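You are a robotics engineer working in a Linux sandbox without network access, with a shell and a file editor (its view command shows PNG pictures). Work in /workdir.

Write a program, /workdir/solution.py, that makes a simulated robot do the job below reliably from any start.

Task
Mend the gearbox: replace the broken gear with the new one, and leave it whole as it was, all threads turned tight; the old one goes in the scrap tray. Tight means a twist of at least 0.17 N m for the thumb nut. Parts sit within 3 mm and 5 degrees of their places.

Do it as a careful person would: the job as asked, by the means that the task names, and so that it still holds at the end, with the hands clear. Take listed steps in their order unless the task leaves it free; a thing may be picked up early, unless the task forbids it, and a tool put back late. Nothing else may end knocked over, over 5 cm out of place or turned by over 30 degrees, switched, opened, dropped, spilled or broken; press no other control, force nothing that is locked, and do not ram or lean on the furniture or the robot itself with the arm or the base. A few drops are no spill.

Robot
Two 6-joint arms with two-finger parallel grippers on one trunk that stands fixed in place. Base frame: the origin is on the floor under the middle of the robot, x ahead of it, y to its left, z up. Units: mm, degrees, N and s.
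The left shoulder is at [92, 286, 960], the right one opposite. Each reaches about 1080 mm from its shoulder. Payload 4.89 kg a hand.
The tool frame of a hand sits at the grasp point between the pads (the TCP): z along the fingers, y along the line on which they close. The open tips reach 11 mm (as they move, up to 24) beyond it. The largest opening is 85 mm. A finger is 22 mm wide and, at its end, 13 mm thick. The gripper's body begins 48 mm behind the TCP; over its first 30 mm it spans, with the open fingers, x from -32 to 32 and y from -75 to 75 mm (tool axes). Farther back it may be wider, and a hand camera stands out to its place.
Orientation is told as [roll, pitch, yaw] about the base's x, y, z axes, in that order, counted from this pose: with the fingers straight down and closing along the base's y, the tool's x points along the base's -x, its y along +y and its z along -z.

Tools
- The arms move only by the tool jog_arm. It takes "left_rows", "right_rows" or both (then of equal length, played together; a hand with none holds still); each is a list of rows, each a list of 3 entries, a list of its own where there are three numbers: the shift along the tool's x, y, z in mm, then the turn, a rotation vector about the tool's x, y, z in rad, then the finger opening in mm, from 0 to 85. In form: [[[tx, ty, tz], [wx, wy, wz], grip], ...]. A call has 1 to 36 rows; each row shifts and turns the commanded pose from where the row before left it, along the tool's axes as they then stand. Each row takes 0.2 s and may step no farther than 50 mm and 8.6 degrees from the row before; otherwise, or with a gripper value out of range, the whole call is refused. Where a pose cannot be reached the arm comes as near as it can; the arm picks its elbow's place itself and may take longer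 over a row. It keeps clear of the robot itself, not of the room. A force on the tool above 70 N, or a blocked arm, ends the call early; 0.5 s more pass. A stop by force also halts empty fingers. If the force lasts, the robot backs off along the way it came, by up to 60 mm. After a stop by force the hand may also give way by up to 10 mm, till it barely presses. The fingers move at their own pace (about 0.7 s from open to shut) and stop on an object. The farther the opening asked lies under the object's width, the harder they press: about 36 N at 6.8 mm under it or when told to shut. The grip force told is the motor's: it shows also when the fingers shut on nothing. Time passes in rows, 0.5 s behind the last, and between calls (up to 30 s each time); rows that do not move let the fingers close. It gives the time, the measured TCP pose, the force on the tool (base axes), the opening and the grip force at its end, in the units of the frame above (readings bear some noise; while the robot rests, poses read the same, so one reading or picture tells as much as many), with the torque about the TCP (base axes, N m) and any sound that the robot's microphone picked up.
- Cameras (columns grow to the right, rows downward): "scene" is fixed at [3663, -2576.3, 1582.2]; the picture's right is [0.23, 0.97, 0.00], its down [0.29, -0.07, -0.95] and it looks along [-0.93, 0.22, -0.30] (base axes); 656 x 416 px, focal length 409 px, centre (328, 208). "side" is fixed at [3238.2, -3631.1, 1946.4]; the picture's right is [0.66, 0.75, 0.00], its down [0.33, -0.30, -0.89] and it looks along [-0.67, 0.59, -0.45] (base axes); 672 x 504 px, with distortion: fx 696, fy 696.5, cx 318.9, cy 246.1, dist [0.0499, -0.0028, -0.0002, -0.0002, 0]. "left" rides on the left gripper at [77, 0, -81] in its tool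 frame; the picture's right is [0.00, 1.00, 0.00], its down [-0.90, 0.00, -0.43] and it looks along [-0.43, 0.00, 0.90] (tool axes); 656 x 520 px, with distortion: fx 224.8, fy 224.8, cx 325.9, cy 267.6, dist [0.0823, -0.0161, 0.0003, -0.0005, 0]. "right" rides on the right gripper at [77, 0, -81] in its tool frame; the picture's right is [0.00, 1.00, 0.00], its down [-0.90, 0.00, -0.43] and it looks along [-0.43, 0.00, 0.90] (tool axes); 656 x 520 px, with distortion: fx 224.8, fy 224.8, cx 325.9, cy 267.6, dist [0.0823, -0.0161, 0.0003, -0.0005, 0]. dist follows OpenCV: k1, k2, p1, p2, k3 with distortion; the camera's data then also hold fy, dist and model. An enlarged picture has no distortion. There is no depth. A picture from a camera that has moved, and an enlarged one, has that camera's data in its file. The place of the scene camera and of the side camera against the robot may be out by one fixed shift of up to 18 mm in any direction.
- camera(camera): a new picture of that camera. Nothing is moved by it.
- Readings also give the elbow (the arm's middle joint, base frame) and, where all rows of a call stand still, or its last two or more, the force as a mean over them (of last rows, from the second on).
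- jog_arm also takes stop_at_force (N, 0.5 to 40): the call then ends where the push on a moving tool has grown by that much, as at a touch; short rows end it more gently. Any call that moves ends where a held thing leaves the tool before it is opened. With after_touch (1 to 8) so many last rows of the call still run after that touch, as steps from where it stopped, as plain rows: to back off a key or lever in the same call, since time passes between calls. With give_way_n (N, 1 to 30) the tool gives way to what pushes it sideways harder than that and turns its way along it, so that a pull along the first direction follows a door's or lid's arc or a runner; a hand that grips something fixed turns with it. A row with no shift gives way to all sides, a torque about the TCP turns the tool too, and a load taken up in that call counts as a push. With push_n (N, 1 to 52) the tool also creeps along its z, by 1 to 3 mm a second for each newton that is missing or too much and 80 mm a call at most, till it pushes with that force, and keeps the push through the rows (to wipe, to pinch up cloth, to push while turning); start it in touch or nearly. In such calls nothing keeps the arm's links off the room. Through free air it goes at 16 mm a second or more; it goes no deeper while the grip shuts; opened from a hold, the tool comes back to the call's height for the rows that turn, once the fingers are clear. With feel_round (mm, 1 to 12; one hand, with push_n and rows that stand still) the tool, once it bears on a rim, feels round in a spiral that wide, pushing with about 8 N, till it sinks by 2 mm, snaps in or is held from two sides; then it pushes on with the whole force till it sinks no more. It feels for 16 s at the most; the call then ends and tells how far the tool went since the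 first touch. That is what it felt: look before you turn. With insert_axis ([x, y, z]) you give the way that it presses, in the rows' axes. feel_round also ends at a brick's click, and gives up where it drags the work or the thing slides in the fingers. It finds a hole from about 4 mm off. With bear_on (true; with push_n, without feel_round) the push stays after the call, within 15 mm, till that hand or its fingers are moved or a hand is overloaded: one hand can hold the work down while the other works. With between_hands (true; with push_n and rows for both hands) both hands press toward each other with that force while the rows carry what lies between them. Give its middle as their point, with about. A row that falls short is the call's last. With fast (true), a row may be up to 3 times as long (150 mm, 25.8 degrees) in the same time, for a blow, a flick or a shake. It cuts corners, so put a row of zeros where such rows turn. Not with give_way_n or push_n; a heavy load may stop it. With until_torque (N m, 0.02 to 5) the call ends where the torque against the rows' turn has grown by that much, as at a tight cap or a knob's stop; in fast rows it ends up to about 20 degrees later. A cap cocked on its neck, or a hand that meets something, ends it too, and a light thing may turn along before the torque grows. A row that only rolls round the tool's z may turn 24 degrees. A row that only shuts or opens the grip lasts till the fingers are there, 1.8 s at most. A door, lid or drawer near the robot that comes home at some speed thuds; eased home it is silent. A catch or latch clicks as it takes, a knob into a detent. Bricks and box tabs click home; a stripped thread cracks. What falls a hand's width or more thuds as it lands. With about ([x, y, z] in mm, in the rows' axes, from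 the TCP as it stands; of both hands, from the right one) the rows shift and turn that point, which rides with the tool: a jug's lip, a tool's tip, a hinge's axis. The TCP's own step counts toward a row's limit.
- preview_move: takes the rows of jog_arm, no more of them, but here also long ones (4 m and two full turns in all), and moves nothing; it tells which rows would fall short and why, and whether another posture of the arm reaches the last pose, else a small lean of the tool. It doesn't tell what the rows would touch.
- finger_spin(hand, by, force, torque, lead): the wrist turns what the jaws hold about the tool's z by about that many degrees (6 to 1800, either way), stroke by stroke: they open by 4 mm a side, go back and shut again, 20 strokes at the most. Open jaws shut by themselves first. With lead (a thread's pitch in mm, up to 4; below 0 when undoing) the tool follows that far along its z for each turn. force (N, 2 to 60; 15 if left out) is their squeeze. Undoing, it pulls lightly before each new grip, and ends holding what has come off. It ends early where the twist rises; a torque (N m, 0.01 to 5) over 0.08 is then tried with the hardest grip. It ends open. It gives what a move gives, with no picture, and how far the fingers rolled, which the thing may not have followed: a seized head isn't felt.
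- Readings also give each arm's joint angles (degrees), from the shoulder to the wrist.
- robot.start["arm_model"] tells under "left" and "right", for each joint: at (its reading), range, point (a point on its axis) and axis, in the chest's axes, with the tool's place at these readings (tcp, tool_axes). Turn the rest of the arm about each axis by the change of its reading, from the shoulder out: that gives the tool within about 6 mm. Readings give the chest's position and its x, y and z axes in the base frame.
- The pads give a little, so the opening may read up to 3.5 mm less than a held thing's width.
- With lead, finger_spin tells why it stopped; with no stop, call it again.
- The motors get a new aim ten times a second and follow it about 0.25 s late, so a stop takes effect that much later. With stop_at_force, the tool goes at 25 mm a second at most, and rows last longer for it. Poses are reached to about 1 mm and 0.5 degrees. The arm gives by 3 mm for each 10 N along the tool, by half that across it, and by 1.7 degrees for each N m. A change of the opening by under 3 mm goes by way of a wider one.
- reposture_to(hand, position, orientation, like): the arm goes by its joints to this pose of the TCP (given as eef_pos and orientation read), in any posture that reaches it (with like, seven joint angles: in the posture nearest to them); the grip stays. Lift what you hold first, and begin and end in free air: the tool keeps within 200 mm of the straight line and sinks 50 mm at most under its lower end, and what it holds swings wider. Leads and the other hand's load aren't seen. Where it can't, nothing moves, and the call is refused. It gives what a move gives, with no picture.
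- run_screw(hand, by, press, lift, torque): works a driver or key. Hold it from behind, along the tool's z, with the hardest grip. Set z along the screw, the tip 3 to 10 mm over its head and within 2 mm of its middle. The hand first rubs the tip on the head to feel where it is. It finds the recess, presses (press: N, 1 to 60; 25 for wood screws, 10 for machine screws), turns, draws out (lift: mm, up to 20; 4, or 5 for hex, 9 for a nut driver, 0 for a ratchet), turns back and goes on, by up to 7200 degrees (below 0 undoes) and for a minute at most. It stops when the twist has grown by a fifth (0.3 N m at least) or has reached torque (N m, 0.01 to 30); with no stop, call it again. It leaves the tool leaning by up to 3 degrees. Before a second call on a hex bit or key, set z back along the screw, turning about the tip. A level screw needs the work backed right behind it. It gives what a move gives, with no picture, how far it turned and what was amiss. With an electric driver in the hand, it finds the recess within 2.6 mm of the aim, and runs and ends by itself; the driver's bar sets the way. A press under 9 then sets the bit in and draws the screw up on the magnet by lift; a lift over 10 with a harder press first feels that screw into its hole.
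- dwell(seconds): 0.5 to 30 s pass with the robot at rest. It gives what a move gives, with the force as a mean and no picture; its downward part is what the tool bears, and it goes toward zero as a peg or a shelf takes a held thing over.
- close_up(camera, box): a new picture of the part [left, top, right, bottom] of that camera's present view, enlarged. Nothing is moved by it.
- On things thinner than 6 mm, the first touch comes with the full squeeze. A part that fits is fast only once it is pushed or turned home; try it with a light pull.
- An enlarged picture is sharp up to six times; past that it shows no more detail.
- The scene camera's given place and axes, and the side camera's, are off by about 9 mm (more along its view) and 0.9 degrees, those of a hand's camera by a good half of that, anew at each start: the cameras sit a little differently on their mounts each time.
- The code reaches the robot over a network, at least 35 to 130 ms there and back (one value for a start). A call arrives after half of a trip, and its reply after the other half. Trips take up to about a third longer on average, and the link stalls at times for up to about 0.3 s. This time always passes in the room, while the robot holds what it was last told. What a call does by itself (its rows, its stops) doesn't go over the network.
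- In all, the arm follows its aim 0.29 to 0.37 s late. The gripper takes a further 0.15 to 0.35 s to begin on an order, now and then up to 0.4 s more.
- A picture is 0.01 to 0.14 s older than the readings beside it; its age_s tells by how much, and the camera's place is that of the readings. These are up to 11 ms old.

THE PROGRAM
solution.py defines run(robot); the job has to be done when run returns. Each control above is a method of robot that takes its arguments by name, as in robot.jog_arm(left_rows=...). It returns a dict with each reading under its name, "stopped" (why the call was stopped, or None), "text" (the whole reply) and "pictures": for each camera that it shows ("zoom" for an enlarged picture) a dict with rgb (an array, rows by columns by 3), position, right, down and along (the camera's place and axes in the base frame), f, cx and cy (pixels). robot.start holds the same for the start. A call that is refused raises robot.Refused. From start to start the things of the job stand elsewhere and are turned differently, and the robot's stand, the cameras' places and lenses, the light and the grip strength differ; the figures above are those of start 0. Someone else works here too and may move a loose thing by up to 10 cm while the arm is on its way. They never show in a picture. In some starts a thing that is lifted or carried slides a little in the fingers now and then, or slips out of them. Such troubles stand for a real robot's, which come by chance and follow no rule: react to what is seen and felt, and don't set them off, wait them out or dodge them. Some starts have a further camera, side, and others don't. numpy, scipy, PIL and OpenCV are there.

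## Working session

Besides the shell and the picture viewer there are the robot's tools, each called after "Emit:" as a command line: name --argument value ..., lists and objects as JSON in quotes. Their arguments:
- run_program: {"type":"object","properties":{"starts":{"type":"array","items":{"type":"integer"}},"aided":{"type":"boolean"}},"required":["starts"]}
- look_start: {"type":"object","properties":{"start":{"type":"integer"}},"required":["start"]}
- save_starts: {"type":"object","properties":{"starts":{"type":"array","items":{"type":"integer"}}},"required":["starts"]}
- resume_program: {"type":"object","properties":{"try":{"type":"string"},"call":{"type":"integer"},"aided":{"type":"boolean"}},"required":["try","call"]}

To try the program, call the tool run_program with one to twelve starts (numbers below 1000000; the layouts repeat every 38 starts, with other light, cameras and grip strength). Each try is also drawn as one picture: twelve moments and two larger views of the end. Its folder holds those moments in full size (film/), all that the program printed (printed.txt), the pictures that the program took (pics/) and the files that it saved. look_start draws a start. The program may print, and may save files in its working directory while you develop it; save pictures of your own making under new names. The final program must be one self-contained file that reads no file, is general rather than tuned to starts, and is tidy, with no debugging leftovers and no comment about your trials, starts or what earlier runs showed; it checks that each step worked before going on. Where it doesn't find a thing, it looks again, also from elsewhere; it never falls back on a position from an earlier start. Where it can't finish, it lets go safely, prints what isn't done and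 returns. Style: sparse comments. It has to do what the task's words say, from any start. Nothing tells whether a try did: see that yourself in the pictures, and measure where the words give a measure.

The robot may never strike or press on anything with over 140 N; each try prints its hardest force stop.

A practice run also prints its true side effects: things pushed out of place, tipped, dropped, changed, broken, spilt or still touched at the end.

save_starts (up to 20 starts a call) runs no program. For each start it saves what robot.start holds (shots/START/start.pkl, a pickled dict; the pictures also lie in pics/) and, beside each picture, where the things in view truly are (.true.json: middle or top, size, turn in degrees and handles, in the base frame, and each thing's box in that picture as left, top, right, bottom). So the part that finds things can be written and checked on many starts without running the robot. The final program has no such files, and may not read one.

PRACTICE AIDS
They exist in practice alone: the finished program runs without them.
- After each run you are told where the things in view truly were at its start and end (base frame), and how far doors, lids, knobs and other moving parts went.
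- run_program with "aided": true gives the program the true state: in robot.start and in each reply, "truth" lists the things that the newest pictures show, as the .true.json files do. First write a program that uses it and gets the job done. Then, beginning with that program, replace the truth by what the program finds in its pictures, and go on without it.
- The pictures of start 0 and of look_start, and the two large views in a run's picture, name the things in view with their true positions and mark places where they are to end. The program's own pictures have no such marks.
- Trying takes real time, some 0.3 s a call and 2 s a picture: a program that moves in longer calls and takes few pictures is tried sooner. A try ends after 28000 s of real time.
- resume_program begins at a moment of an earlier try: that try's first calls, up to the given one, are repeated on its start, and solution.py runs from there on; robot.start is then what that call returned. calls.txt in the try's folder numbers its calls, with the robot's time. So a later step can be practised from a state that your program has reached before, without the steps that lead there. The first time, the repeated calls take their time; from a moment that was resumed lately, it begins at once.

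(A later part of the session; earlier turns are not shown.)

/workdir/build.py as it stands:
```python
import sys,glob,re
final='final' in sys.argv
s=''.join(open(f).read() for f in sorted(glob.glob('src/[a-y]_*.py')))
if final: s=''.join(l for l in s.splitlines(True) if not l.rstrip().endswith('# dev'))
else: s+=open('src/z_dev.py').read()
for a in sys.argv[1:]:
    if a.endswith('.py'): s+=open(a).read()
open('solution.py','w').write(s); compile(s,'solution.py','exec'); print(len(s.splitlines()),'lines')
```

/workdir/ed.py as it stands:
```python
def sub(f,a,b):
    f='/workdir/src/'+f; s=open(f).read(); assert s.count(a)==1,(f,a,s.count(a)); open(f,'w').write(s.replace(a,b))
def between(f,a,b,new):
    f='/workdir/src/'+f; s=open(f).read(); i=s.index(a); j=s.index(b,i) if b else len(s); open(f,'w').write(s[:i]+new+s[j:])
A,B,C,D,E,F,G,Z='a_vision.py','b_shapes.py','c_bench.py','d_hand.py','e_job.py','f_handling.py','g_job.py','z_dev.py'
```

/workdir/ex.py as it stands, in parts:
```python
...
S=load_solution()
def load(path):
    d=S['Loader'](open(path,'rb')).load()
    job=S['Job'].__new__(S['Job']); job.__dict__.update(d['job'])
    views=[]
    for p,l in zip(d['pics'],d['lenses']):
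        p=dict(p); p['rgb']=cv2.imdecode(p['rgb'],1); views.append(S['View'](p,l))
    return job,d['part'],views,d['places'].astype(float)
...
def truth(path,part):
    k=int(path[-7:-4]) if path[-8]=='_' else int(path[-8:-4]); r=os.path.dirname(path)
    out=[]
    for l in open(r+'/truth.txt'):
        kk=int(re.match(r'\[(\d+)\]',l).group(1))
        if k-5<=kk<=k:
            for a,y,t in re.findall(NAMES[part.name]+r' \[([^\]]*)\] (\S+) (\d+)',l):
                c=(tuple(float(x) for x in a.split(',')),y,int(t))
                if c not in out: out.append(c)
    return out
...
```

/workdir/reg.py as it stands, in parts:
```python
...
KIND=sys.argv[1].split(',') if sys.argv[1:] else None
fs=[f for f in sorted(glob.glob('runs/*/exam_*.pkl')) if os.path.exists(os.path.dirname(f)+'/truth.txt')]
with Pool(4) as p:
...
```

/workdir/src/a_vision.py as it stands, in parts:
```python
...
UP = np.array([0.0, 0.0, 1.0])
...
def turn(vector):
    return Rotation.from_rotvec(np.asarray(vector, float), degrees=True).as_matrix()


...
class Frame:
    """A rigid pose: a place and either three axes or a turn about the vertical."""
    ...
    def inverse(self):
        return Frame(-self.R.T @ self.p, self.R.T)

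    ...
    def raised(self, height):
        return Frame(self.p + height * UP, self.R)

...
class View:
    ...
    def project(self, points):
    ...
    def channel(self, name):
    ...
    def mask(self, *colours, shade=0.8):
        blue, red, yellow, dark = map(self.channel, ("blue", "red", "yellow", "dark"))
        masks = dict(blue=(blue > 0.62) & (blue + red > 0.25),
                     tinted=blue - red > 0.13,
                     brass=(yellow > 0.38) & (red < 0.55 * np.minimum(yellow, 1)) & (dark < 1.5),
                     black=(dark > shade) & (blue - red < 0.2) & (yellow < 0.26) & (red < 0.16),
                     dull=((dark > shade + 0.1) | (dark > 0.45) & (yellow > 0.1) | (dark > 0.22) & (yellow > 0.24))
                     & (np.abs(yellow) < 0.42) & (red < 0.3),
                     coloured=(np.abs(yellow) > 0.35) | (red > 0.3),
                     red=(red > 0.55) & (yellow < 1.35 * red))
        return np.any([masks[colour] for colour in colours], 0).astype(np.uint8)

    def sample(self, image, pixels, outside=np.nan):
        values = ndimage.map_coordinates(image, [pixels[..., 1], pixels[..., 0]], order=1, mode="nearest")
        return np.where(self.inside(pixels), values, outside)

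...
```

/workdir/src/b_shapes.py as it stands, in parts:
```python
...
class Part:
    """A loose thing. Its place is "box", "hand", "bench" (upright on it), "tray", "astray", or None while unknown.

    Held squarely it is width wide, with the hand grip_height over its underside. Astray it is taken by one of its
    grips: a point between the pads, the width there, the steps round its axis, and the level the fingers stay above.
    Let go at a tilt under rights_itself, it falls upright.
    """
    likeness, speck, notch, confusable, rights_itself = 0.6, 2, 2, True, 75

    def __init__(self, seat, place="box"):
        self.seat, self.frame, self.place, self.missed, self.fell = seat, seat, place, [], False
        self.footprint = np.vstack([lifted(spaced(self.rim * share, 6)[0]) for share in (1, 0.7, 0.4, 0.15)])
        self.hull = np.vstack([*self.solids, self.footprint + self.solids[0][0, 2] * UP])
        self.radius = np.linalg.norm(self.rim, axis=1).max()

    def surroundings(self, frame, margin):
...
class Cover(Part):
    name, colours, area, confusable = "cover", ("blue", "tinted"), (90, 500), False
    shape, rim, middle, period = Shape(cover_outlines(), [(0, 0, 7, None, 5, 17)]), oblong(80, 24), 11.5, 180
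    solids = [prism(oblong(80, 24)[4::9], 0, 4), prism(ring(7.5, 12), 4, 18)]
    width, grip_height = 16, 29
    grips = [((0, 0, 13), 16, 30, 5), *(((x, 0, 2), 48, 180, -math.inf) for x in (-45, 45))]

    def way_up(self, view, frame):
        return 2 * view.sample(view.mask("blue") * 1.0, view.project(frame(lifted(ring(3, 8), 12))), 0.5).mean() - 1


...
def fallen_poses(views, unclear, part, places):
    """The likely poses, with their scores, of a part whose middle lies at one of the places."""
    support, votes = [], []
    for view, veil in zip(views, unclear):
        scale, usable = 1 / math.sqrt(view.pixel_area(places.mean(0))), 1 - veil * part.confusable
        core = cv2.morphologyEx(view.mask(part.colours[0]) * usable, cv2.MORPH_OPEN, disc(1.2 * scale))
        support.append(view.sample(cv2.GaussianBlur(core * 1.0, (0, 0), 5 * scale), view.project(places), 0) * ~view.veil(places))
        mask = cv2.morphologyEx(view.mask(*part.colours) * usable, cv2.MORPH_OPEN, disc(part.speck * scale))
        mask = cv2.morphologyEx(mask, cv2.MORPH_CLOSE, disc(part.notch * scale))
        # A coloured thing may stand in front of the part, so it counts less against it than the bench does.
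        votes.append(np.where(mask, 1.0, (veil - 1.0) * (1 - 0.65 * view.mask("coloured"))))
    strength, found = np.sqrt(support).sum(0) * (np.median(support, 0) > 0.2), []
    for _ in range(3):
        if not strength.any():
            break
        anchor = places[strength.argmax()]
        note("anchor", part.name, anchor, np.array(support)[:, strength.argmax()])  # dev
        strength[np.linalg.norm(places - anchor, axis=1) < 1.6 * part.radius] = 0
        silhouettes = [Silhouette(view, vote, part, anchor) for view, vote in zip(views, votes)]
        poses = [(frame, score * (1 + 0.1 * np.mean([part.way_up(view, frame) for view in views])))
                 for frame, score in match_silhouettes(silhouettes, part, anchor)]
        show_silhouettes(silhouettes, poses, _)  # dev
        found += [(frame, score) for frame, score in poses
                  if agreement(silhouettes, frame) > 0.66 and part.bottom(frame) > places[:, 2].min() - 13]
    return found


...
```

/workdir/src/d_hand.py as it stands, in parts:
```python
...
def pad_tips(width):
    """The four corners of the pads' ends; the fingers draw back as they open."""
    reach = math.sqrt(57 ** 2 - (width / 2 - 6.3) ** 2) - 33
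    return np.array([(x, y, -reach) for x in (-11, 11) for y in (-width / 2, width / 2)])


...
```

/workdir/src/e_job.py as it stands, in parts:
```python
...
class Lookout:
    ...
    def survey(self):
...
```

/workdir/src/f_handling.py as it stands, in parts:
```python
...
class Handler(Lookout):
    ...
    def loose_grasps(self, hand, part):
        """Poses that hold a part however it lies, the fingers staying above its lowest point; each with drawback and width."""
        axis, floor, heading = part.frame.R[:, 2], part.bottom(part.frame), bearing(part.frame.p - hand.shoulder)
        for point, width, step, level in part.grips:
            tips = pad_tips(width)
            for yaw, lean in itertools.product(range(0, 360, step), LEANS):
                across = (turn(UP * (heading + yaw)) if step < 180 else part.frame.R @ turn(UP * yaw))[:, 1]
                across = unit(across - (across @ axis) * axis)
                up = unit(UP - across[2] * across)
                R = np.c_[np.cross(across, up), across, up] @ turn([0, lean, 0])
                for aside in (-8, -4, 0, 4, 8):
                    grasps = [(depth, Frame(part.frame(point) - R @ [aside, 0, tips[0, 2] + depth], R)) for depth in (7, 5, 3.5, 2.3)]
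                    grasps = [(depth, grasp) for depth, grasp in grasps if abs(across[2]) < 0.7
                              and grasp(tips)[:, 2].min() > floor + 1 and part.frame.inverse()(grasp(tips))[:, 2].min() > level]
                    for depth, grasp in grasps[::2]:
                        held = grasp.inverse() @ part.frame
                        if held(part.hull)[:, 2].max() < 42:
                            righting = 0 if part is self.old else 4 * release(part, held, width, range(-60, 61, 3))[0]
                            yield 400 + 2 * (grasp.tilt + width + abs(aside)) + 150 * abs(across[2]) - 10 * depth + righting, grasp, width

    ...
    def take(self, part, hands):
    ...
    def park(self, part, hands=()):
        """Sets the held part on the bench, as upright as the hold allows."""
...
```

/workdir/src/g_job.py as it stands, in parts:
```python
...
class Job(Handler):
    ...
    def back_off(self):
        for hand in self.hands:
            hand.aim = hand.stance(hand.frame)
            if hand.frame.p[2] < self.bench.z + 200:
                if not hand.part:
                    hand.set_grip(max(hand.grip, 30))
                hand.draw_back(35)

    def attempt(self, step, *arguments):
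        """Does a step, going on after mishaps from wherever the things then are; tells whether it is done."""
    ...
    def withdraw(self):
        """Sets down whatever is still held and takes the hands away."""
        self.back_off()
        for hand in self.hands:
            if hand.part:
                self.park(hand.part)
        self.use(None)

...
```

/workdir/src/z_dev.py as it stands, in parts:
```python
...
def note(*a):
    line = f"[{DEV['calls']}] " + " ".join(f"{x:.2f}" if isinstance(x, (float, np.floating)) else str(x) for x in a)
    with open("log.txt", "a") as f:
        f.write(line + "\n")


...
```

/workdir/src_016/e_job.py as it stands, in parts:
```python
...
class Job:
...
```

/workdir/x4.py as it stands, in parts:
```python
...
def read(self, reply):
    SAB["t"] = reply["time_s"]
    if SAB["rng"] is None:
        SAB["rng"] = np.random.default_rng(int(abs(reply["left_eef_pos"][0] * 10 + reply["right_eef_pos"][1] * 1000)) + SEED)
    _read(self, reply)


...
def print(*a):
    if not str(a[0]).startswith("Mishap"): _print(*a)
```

View /workdir/v/a.jpg

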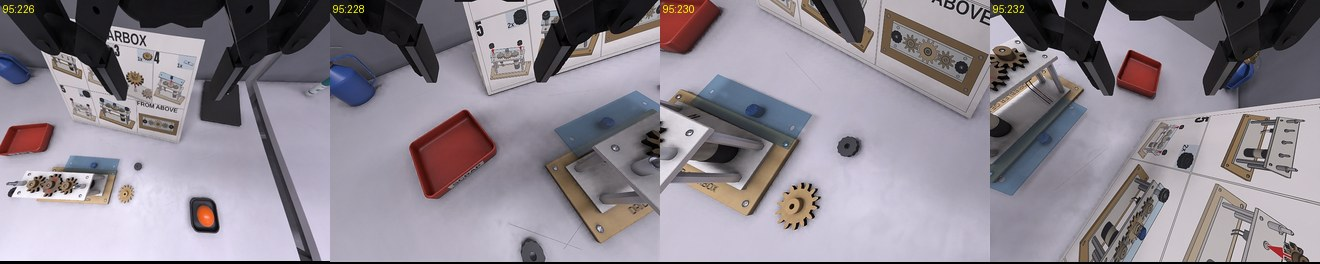

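```bash
cd /workdir && python - <<'E'
from ed import *
sub(F,'''            tips = pad_tips(width)
''','''            tips = pad_tips(width)
            pads = np.vstack([tips, tips + 20 * UP])
''')
sub(F,'part.frame.inverse()(grasp(tips))[:, 2].min() > level]','part.frame.inverse()(grasp(pads))[:, 2].min() > level]')
E
cat > ex10.py <<'E'
from ex import *
ring,lifted=S['ring'],S['lifted']
for f in sorted(glob.glob('runs/*/exam_*.pkl')):
    if not os.path.exists(os.path.dirname(f)+'/truth.txt'): continue
    job,part,views,places=load(f)
    if part.name!='cover': continue
    T=[t for t in truth(f,part) if np.linalg.norm(places-np.array(t[0]),axis=1).min()<10]
    if not T or (f[5:17]=='038_start102' and int(f[-7:-4])>550): continue
    c=np.array(T[0][0]); out=[]
    for v in views:
        b=v.channel('blue'); r=v.channel('red')
        k=v.project(c+lifted(ring(3,8),2 if T[0][2]<90 else -2)); p=v.project(c+lifted(ring(19,16),-5 if T[0][2]<90 else 7))
        out.append(f"k {np.nanmedian(v.sample(b,k)):.2f}/{np.nanmedian(v.sample(b+r,k)):.2f} p {np.nanpercentile(v.sample(b,p),75):.2f}/{np.nanpercentile(v.sample(b+r,p),75):.2f}")
    print(f[5:-4].replace('start','').replace('exam_',''),T[0][2],' | '.join(out))
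E
python ex10.py 2>/dev/null | sort -k2 -n | awk 'NR%3==0 || $2>90'
```

```text
021_4/292 0 k 0.87/0.46 p 0.28/0.08 | k 0.91/0.49 p 0.32/0.11 | k 0.77/0.43 p 0.21/0.05
021_9/314 0 k 0.95/0.49 p 0.33/0.12 | k 0.87/0.47 p 0.21/0.05 | k 0.78/0.42 p 0.24/0.06
022_11/290 0 k 0.91/0.48 p 0.18/0.06 | k 0.82/0.45 p 0.17/0.06 | k 0.76/0.42 p 0.16/0.06
023_13/463 0 k 0.90/0.47 p 0.20/0.07 | k 0.91/0.47 p 0.17/0.07 | k 0.76/0.43 p 0.17/0.07
038_102/380 0 k 0.90/0.47 p 0.18/0.07 | k 0.92/0.48 p 0.18/0.08 | k 0.80/0.44 p 0.18/0.07
038_110/302 0 k 0.88/0.47 p 0.32/0.11 | k 0.78/0.43 p 0.24/0.06 | k 0.91/0.48 p 0.29/0.09
038_91/259 0 k 0.86/0.46 p 0.31/0.11 | k 0.53/0.33 p 0.14/0.03 | k 0.83/0.45 p 0.30/0.09
038_88/201 14 k 0.89/0.46 p 0.12/0.02 | k 0.95/0.49 p 0.29/0.09 | k 0.92/0.47 p 0.30/0.11
038_102/291 141 k 0.71/0.39 p 0.32/0.11 | k 0.67/0.37 p 0.26/0.11 | k 0.72/0.40 p 0.31/0.11
038_102/486 141 k 0.58/0.34 p 0.29/0.10 | k 0.78/0.43 p 0.23/0.08 | k 0.60/0.35 p 0.28/0.09
038_102/169 177 k 0.59/0.32 p 0.33/0.12 | k 0.53/0.30 p 0.31/0.11 | k 0.68/0.37 p 0.33/0.12
023_13/443 180 k 0.63/0.34 p 0.32/0.12 | k 0.70/0.38 p 0.32/0.11 | k 0.56/0.31 p 0.31/0.11
038_102/136 180 k 0.64/0.35 p 0.33/0.12 | k 0.58/0.30 p 0.33/0.12 | k 0.65/0.36 p 0.32/0.12
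038_102/233 180 k 0.62/0.34 p 0.34/0.12 | k 0.68/0.37 p 0.33/0.13 | k 0.59/0.33 p 0.33/0.12
038_102/271 180 k 0.67/0.36 p 0.33/0.13 | k 0.55/0.30 p 0.33/0.13 | k 0.63/0.34 p 0.32/0.12
038_102/322 180 k 0.62/0.34 p 0.33/0.12 | k 0.55/0.29 p 0.33/0.11 | k 0.61/0.33 p 0.32/0.12
038_102/360 180 k 0.67/0.36 p 0.33/0.12 | k 0.56/0.31 p 0.33/0.12 | k 0.59/0.32 p 0.33/0.12
038_102/517 180 k 0.60/0.32 p 0.32/0.11 | k 0.62/0.34 p 0.33/0.11 | k 0.41/0.21 p 0.30/0.10
038_102/548 180 k 0.57/0.31 p 0.32/0.11 | k 0.62/0.34 p 0.33/0.11 | k 0.57/0.31 p 0.30/0.10
038_95/202 180 k 0.51/0.28 p 0.31/0.11 | k 0.69/0.37 p 0.33/0.12 | k 0.50/0.28 p 0.27/0.10
038_95/232 180 k 0.46/0.27 p 0.30/0.11 | k 0.56/0.31 p 0.32/0.12 | k 0.51/0.28 p 0.28/0.10
038_95/270 180 k 0.52/0.30 p 0.31/0.11 | k 0.54/0.30 p 0.33/0.12 | k 0.43/0.23 p 0.28/0.10
038_95/300 180 k 0.41/0.24 p 0.29/0.11 | k 0.56/0.31 p 0.33/0.12 | k 0.48/0.26 p 0.28/0.10
```

```bash
cd /workdir && OMP_NUM_THREADS=1 python reg.py cover > v/reg_cov_old.txt; python - <<'E'
from ed import *
sub(A,'masks = dict(blue=(blue > 0.62) & (blue + red > 0.25),','masks = dict(blue=(blue > min(0.62, 0.8 * shade)) & (blue + red > min(0.25, 0.38 * shade)),')
sub(B,'likeness, speck, notch, confusable, rights_itself = 0.6, 2, 2, True, 75','likeness, shade, speck, notch, confusable, rights_itself = 0.6, 0.8, 2, 2, True, 75')
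sub(B,'name, colours, area, confusable = "cover", ("blue", "tinted"), (90, 500), False','name, colours, area, shade, confusable = "cover", ("blue", "tinted"), (90, 500), 0.55, False')
sub(B,'view.mask(part.colours[0]) * usable','view.mask(part.colours[0], shade=part.shade) * usable')
E
OMP_NUM_THREADS=1 python reg.py cover > v/reg_cov_new.txt; grep -c ^ok v/reg_cov_old.txt v/reg_cov_new.txt; grep BAD v/reg_cov_new.txt | cut -c1-140; grep start95 v/reg_cov_new.txt | grep -v "\[\] $" | cut -c1-140
```

```text
v/reg_cov_old.txt:112
v/reg_cov_new.txt:116
BAD 038_start102/exam_136 cover [180] [0.5 0.5 4.8] t7 s8227 | [-0.6 -1.6  1.3] t180 s8111
BAD 038_start102/exam_322 cover [180] [-1.9 -3.8  2.4] t178 s7147 | [1.8 0.2 7.7] t147 s6358
BAD 038_start102/exam_360 cover [180] [-1.2 -1.8  3.3] t176 s10022 | [ 2.2 -1.8  8. ] t2 s9745
BAD 038_start102/exam_592 cover [180] [-1.8 -2.1  2.4] t176 s7816 | [ 3.2 -0.   8.9] t2 s7586
BAD 038_start102/exam_722 cover [166] [-3.4  0.   4. ] t176 s8983 | [4.  5.7 3.7] t5 s7738
BAD 038_start95/exam_270 cover [180] [-0.8 -0.   3.8] t178 s7489 | [-2.4  2.4  7.6] t2 s7155
BAD 038_start95/exam_300 cover [180] [-1.3 -0.2  3.4] t176 s8224 | [-1.4 -0.   8.5] t4 s7884
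ok  038_start95/exam_202 cover [180] [-0.9  0.1 -0.4] t179 s7716 | [-1.5  2.   9.7] t1 s7439
ok  038_start95/exam_232 cover [180] [-1.  -0.6  0.8] t179 s8027 | [-1.4  2.7  9.7] t2 s7627
BAD 038_start95/exam_270 cover [180] [-0.8 -0.   3.8] t178 s7489 | [-2.4  2.4  7.6] t2 s7155
BAD 038_start95/exam_300 cover [180] [-1.3 -0.2  3.4] t176 s8224 | [-1.4 -0.   8.5] t4 s7884
```

```bash
cd /workdir && cat > x7.py <<'E'


def _run(robot):
    job = Job(robot)
    job.survey()
    for part in (*job.nuts, job.cover):
        job.attempt(job.put_aside, part)
    cover = job.cover
    grips, Cover.grips = Cover.grips, Cover.grips[1:]
    true = cover.frame
    for k in range(3):
        try:
            cover.frame, cover.place = true.raised(8), "astray"
            cover.frame = true @ Frame([0, 0, 4], turn([180, 0, 0]))
            hull, cover.hull = cover.hull, cover.solids[0]
            hand = job.take(cover, job.hands)
            cover.hull = hull
            job.park(cover)
            break
        except Mishap as e:
            cover.hull = hull
            note("FLIP", e); job.back_off()
    Cover.grips = grips
    cover.missed = []
    note("=== FLIPPED")
    cover.place = None
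    print(job.attempt(job.fit_cover, cover))
    job.withdraw()
_print = print
def print(*a):
    if not str(a[0]).startswith("Mishap"): _print(*a)
E
python build.py x7.py
```

```text
1778 lines
```

Emit:
run_program --starts '[96,89,97]' --aided true

```text
start 96: the program ran to its end; ended at 607 s after 117 calls; force stops 0; side effects: none; picture: runs/041_start96/film.png
truly, at the start (base frame, mm): small gear middle [790.0, 36.0, 842.0], turned -72.0 degrees; small gear middle [790.0, -37.0, 842.0], turned -72.0 degrees; new gear middle [782.0, -145.0, 747.0], turned -97.0 degrees; gear cover middle [790.0, 0.0, 860.0], turned -90.0 degrees; thumb nut middle [790.0, 68.0, 862.0], turned -90.0 degrees; thumb nut middle [790.0, -68.0, 862.0], turned -90.0 degrees; broken gear middle [790.0, 0.0, 842.0], turned -90.0 degrees; scrap top [729.0, 199.0, 744.0], turned -94.0 degrees; scrap tray middle [729.0, 199.0, 754.0], turned -94.0 degrees
truly, at the end (base frame, mm): small gear middle [790.0, 36.0, 842.0], turned -72.0 degrees; small gear middle [790.0, -37.0, 842.0], turned -72.0 degrees; new gear middle [782.0, -145.0, 747.0], turned -97.0 degrees; gear cover middle [791.0, -1.0, 860.0], turned -90.0 degrees; thumb nut middle [836.0, 165.0, 746.0], turned -30.0 degrees; thumb nut middle [746.0, -210.0, 746.0], turned -90.0 degrees; broken gear middle [790.0, 0.0, 842.0], turned -90.0 degrees; scrap top [729.0, 199.0, 744.0], turned -94.0 degrees
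True

start 89: the program ran to its end; ended at 605 s after 117 calls; force stops 0; side effects: none; picture: runs/041_start89/film.png
truly, at the start (base frame, mm): small gear middle [840.0, -14.0, 842.0], turned -72.0 degrees; small gear middle [840.0, -87.0, 842.0], turned -72.0 degrees; new gear middle [735.0, -173.0, 747.0], turned -83.0 degrees; gear cover middle [840.0, -50.0, 860.0], turned -90.0 degrees; thumb nut middle [840.0, 18.0, 862.0], turned -90.0 degrees; thumb nut middle [840.0, -118.0, 862.0], turned -90.0 degrees; broken gear middle [840.0, -50.0, 842.0], turned -90.0 degrees; scrap top [789.0, 176.0, 744.0], turned -81.0 degrees; scrap tray middle [789.0, 176.0, 754.0], turned -81.0 degrees; orange ball middle [846.0, -279.0, 765.0], turned 165.0 degrees; ball dish middle [846.0, -279.0, 749.0], turned -99.0 degrees
truly, at the end (base frame, mm): small gear middle [840.0, -14.0, 842.0], turned -72.0 degrees; small gear middle [840.0, -87.0, 842.0], turned -72.0 degrees; new gear middle [735.0, -173.0, 747.0], turned -83.0 degrees; gear cover middle [840.0, -50.0, 860.0], turned -90.0 degrees; thumb nut middle [896.0, 135.0, 746.0], turned -60.0 degrees; thumb nut middle [911.0, -195.0, 746.0], turned 0.0 degrees; broken gear middle [840.0, -50.0, 842.0], turned -90.0 degrees; scrap top [789.0, 176.0, 744.0], turned -81.0 degrees
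True

start 97: the program ran to its end; ended at 602 s after 115 calls; force stops 0; side effects: none; picture: runs/041_start97/film.png
truly, at the start (base frame, mm): small gear middle [790.0, -64.0, 842.0], turned -72.0 degrees; small gear middle [790.0, -137.0, 842.0], turned -72.0 degrees; new gear middle [708.0, -264.0, 747.0], turned 173.0 degrees; gear cover middle [790.0, -100.0, 860.0], turned -90.0 degrees; thumb nut middle [790.0, -32.0, 862.0], turned -90.0 degrees; thumb nut middle [790.0, -168.0, 862.0], turned -90.0 degrees; broken gear middle [790.0, -100.0, 842.0], turned -90.0 degrees; scrap top [780.0, 92.0, 744.0], turned -98.0 degrees; scrap tray middle [780.0, 92.0, 754.0], turned -98.0 degrees
truly, at the end (base frame, mm): small gear middle [790.0, -64.0, 842.0], turned -72.0 degrees; small gear middle [790.0, -137.0, 842.0], turned -72.0 degrees; new gear middle [708.0, -264.0, 747.0], turned 173.0 degrees; gear cover middle [791.0, -101.0, 860.0], turned -90.0 degrees; thumb nut middle [670.0, 14.0, 746.0], turned -120.0 degrees; thumb nut middle [791.0, -270.0, 746.0], turned -30.0 degrees; broken gear middle [790.0, -100.0, 842.0], turned -90.0 degrees; scrap top [780.0, 92.0, 744.0], turned -98.0 degrees
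True
```

```bash
cd /workdir && for r in runs/041_*; do echo "== $r"; grep -E "MISHAP|examined|\] grasp cover|FLIP|parking cover|seat cover|locate cover" $r/log.txt | tail -n +3 | head -14 | cut -c1-150; done
```

```text
== runs/041_start89
[86] FLIP the cover is out of reach
[88] FLIP the cover is out of reach
[90] FLIP the cover is out of reach
[92] === FLIPPED
[100] examined cover bench [729.9  -30.71 751.38] axis [ 0.04 -0.    1.  ] 2.50 -90.12 sunk 0.93
[100] grasp cover right [729.9  -30.71 768.88  -0.12   0.     0.  ] cost -27.23 spare 151.93 16 True
[102] locate cover [729.34 -31.1  739.25] -90.18 blob [ 1.95 -0.2   0.63] was [0.55 0.38 0.63] 1.00
[114] seat cover [ 0.6   0.61 -0.2 ] 0.28 0.19 0.98
== runs/041_start96
[86] FLIP the cover is out of reach
[88] FLIP the cover is out of reach
[90] FLIP the cover is out of reach
[92] === FLIPPED
[100] examined cover bench [670.73  16.76 751.15] axis [0.02 0.01 1.  ] 1.62 -90.53 sunk 0.85
[100] grasp cover left [670.73  16.76 768.65  -0.53   0.     0.  ] cost -26.75 spare 195.46 16 True
[102] locate cover [671.28  15.36 739.07] -90.08 blob [ 1.89 -0.1   0.58] was [-0.56  1.4   0.58] 1.00
[114] seat cover [ 1.08 -0.11 -0.05] 0.11 0.03 1.00
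== runs/041_start97
[84] FLIP the cover is out of reach
[86] FLIP the cover is out of reach
[88] FLIP the cover is out of reach
[90] === FLIPPED
[98] examined cover bench [ 669.51 -119.19  750.8 ] axis [0.09 0.   1.  ] 5.42 -90.09 sunk 1.16
[98] grasp cover right [ 669.51 -119.19  768.3    -0.09    0.      0.  ] cost -27.85 spare 248.41 16 True
[100] locate cover [ 669.62 -120.32  738.79] -90.04 blob [ 2.01 -0.08  0.51] was [-0.11  1.14  0.51] 1.00
[112] seat cover [ 0.73 -0.66  0.21] 0.62 -0.03 0.94
```

```bash
cd /workdir && python - <<'E'
s=open('x7.py').read()
a=s.index('    grips, Cover.grips'); b=s.index('    cover.missed = []')
s=s[:a]+'''    true, hull, F = cover.frame, cover.hull, Frame([0, 0, 18], turn([180, 0, 0]))
    cover.grips = [(F([0, 0, 13]), 16, 30, -math.inf)]
    for k in range(3):
        try:
            cover.frame, cover.place = true @ F, "astray"
            cover.hull = F(np.maximum(hull, [-999, -999, 4]))
            hand = job.take(cover, job.hands)
            cover.hull = F(hull)
            job.park(cover)
            break
        except Mishap as e:
            note("FLIP", e); job.back_off()
    del cover.grips
    cover.hull = hull
'''+s[b:]
open('x7.py','w').write(s)
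E
python build.py x7.py
```

```text
1777 lines
```

Emit:
run_program --starts '[96,89,97]' --aided true

```text
start 96: the program ran to its end; ended at 611 s after 119 calls; force stops 2, the hardest at 70 N; side effects: none; picture: runs/042_start96/film.png
truly, at the start (base frame, mm): small gear middle [790.0, 36.0, 842.0], turned -72.0 degrees; small gear middle [790.0, -37.0, 842.0], turned -72.0 degrees; new gear middle [782.0, -145.0, 747.0], turned -97.0 degrees; gear cover middle [790.0, 0.0, 860.0], turned -90.0 degrees; thumb nut middle [790.0, 68.0, 862.0], turned -90.0 degrees; thumb nut middle [790.0, -68.0, 862.0], turned -90.0 degrees; broken gear middle [790.0, 0.0, 842.0], turned -90.0 degrees; scrap top [729.0, 199.0, 744.0], turned -94.0 degrees; scrap tray middle [729.0, 199.0, 754.0], turned -94.0 degrees
truly, at the end (base frame, mm): small gear middle [790.0, 36.0, 842.0], turned -72.0 degrees; small gear middle [790.0, -37.0, 842.0], turned -72.0 degrees; new gear middle [782.0, -145.0, 747.0], turned -97.0 degrees; gear cover middle [875.0, -233.0, 751.0], turned -11.0 degrees; thumb nut middle [837.0, 165.0, 746.0], turned -60.0 degrees; thumb nut middle [747.0, -209.0, 746.0], turned -90.0 degrees; broken gear middle [790.0, 0.0, 842.0], turned -90.0 degrees; scrap top [729.0, 199.0, 744.0], turned -94.0 degrees
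False

start 89: the program ran to its end; ended at 695 s after 147 calls; force stops 0; side effects: none; picture: runs/042_start89/film.png
truly, at the start (base frame, mm): small gear middle [840.0, -14.0, 842.0], turned -72.0 degrees; small gear middle [840.0, -87.0, 842.0], turned -72.0 degrees; new gear middle [735.0, -173.0, 747.0], turned -83.0 degrees; gear cover middle [840.0, -50.0, 860.0], turned -90.0 degrees; thumb nut middle [840.0, 18.0, 862.0], turned -90.0 degrees; thumb nut middle [840.0, -118.0, 862.0], turned -90.0 degrees; broken gear middle [840.0, -50.0, 842.0], turned -90.0 degrees; scrap top [789.0, 176.0, 744.0], turned -81.0 degrees; scrap tray middle [789.0, 176.0, 754.0], turned -81.0 degrees; orange ball middle [846.0, -279.0, 765.0], turned 165.0 degrees; ball dish middle [846.0, -279.0, 749.0], turned -99.0 degrees
truly, at the end (base frame, mm): small gear middle [840.0, -14.0, 842.0], turned -72.0 degrees; small gear middle [840.0, -87.0, 842.0], turned -72.0 degrees; new gear middle [735.0, -173.0, 747.0], turned -83.0 degrees; gear cover middle [840.0, -50.0, 860.0], turned -90.0 degrees; thumb nut middle [896.0, 135.0, 746.0], turned -90.0 degrees; thumb nut middle [908.0, -195.0, 746.0], turned 0.0 degrees; broken gear middle [840.0, -50.0, 842.0], turned -90.0 degrees; scrap top [789.0, 176.0, 744.0], turned -81.0 degrees
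True

start 97: the program ran to its end; ended at 683 s after 143 calls; force stops 0; side effects: none; picture: runs/042_start97/film.png
truly, at the start (base frame, mm): small gear middle [790.0, -64.0, 842.0], turned -72.0 degrees; small gear middle [790.0, -137.0, 842.0], turned -72.0 degrees; new gear middle [708.0, -264.0, 747.0], turned 173.0 degrees; gear cover middle [790.0, -100.0, 860.0], turned -90.0 degrees; thumb nut middle [790.0, -32.0, 862.0], turned -90.0 degrees; thumb nut middle [790.0, -168.0, 862.0], turned -90.0 degrees; broken gear middle [790.0, -100.0, 842.0], turned -90.0 degrees; scrap top [780.0, 92.0, 744.0], turned -98.0 degrees; scrap tray middle [780.0, 92.0, 754.0], turned -98.0 degrees
truly, at the end (base frame, mm): small gear middle [790.0, -64.0, 842.0], turned -72.0 degrees; small gear middle [790.0, -137.0, 842.0], turned -72.0 degrees; new gear middle [708.0, -264.0, 747.0], turned 173.0 degrees; gear cover middle [790.0, -101.0, 860.0], turned -90.0 degrees; thumb nut middle [685.0, 14.0, 746.0], turned -90.0 degrees; thumb nut middle [791.0, -270.0, 746.0], turned -30.0 degrees; broken gear middle [790.0, -100.0, 842.0], turned -90.0 degrees; scrap top [894.0, 130.0, 744.0], turned -122.0 degrees
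True
```

```bash
cd /workdir; for r in runs/042_*; do echo "== $r"; grep -E "MISHAP|examined|\] grasp cover|FLIP|parking cover|seat cover" $r/log.txt | tail -n +3 | head -16 | sed 's/  */ /g' | cut -c1-130; done
```

```text
== runs/042_start89
[86] grasp cover left [ 726.87 -36.63 769.86 -123.89 -26.76 -39.85] cost 739.67 spare 97.76 16 False
[93] parking cover [869.86 322.78 812.96 65.38 -24.99 -54.55] 689.46 tilt 72.20 fall -0.00
[99] === FLIPPED
[107] examined cover astray [884.63 372.2 746.16] axis [ 0.01 0.01 -1. ] 179.20 180.06 sunk 0.10
[107] grasp cover left [827.63 372.02 762.85 179.84 -57. -0.32] cost 884.15 spare 295.86 48 False
[113] parking cover [685.24 6.36 858.68 90.3 0.31 -60. ] 634.04 tilt 63.58 fall 0.00
[127] examined cover bench [687.33 12.75 751.06] axis [-0.01 0. 1. ] 0.51 -88.36 sunk 0.29
[127] grasp cover right [687.33 12.75 768.56 1.64 0. 0. ] cost -27.21 spare 164.80 16 True
[130] grasp cover right [696.46 -47.96 768.56 1.28 0. 0. ] cost -27.43 spare 190.01 16 True
[144] seat cover [ 0.39 -0.34 -0.12] 0.26 0.25 0.99
== runs/042_start96
[86] grasp cover right [664.62 20.12 769.75 125.5 -27.87 39.08] cost 739.44 spare 157.26 16 False
[93] parking cover [ 855.34 -217.49 814.79 -66.84 -23.6 55.16] 649.01 tilt 72.00 fall 0.00
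[100] === FLIPPED
[101] MISHAP the right arm was stopped: stopped in row 2 (right hand): the force on the tool passed its limit at 70 N (the reading
[104] MISHAP the right arm was stopped: stopped in row 4 (right hand): the force on the tool passed its limit at 70 N (the reading
[114] examined cover astray [ 874.28 -234.7 750.14] axis [-0.13 -0.66 -0.74] 137.94 -11.27 sunk 1.51
[114] MISHAP the cover is out of reach
[116] MISHAP the cover is out of reach
== runs/042_start97
[84] grasp cover left [ 663.55 -127.87 768.37 -131.54 -37.8 -42.67] cost 723.03 spare 82.87 16 False
[91] parking cover [808.33 216.5 802.58 63.64 -26.64 -53.76] 635.71 tilt 63.30 fall -0.00
[97] === FLIPPED
[105] examined cover astray [821.4 259.71 746.91] axis [-0.01 0.02 -1. ] 178.63 -167.26 sunk 0
[105] grasp cover right [767.41 247.07 766.28 12.17 -46.61 -11.52] cost 823.38 spare 71.33 48 False
[112] parking cover [ 669.89 -154.57 865.69 -90.18 -0.19 -60. ] 450.20 tilt 71.59 fall 0.00
[126] examined cover bench [ 672.24 -159.7 750.91] axis [-0.01 -0. 1. ] 0.54 -89.70 sunk 1.45
[126] grasp cover right [ 672.24 -159.7 768.41 0.3 0. 0. ] cost -28.02 spare 263.06 16 True
[140] seat cover [ 0.59 -0.5 -0.07] 0.43 0.11 0.94
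```

```bash
cd /workdir && ls && wc -l src/*.py && ls runs 2>/dev/null | tail -20
```

```text
an1.py
an2.py
build.py
col1.py
dev.py
dig.py
ed.py
ex.py
ex10.py
ex2.py
ex3.py
ex4.py
ex5.py
ex6.py
ex7.py
ex8.py
ex9.py
final_034.py
fm.py
he.pkl
kin.py
lg.py
lib0.py
lib1.py
lib2.py
lm.py
lr.py
misphase.py
mont.py
pics
pk.py
reg.py
rot.py
runs
shots
solution.py
src
src_016
src_020
src_024
src_031
start0
summ.py
t1.py
t2.py
t3.py
t4.py
t5.py
t6.py
t7.py
tr1.py
unused.py
v
v1.py
x1.py
x2.py
x3.py
x4.py
x5.py
x6.py
x7.py
  383 src/a_vision.py
  216 src/b_shapes.py
   90 src/c_bench.py
  253 src/d_hand.py
  247 src/e_job.py
  268 src/f_handling.py
  155 src/g_job.py
  135 src/z_dev.py
 1747 total
038_start104
038_start105
038_start110
038_start88
038_start91
038_start95
038_start98
039_start106
039_start110
039_start89
039_start96
040_start106
040_start89
040_start96
041_start89
041_start96
041_start97
042_start89
042_start96
042_start97
```

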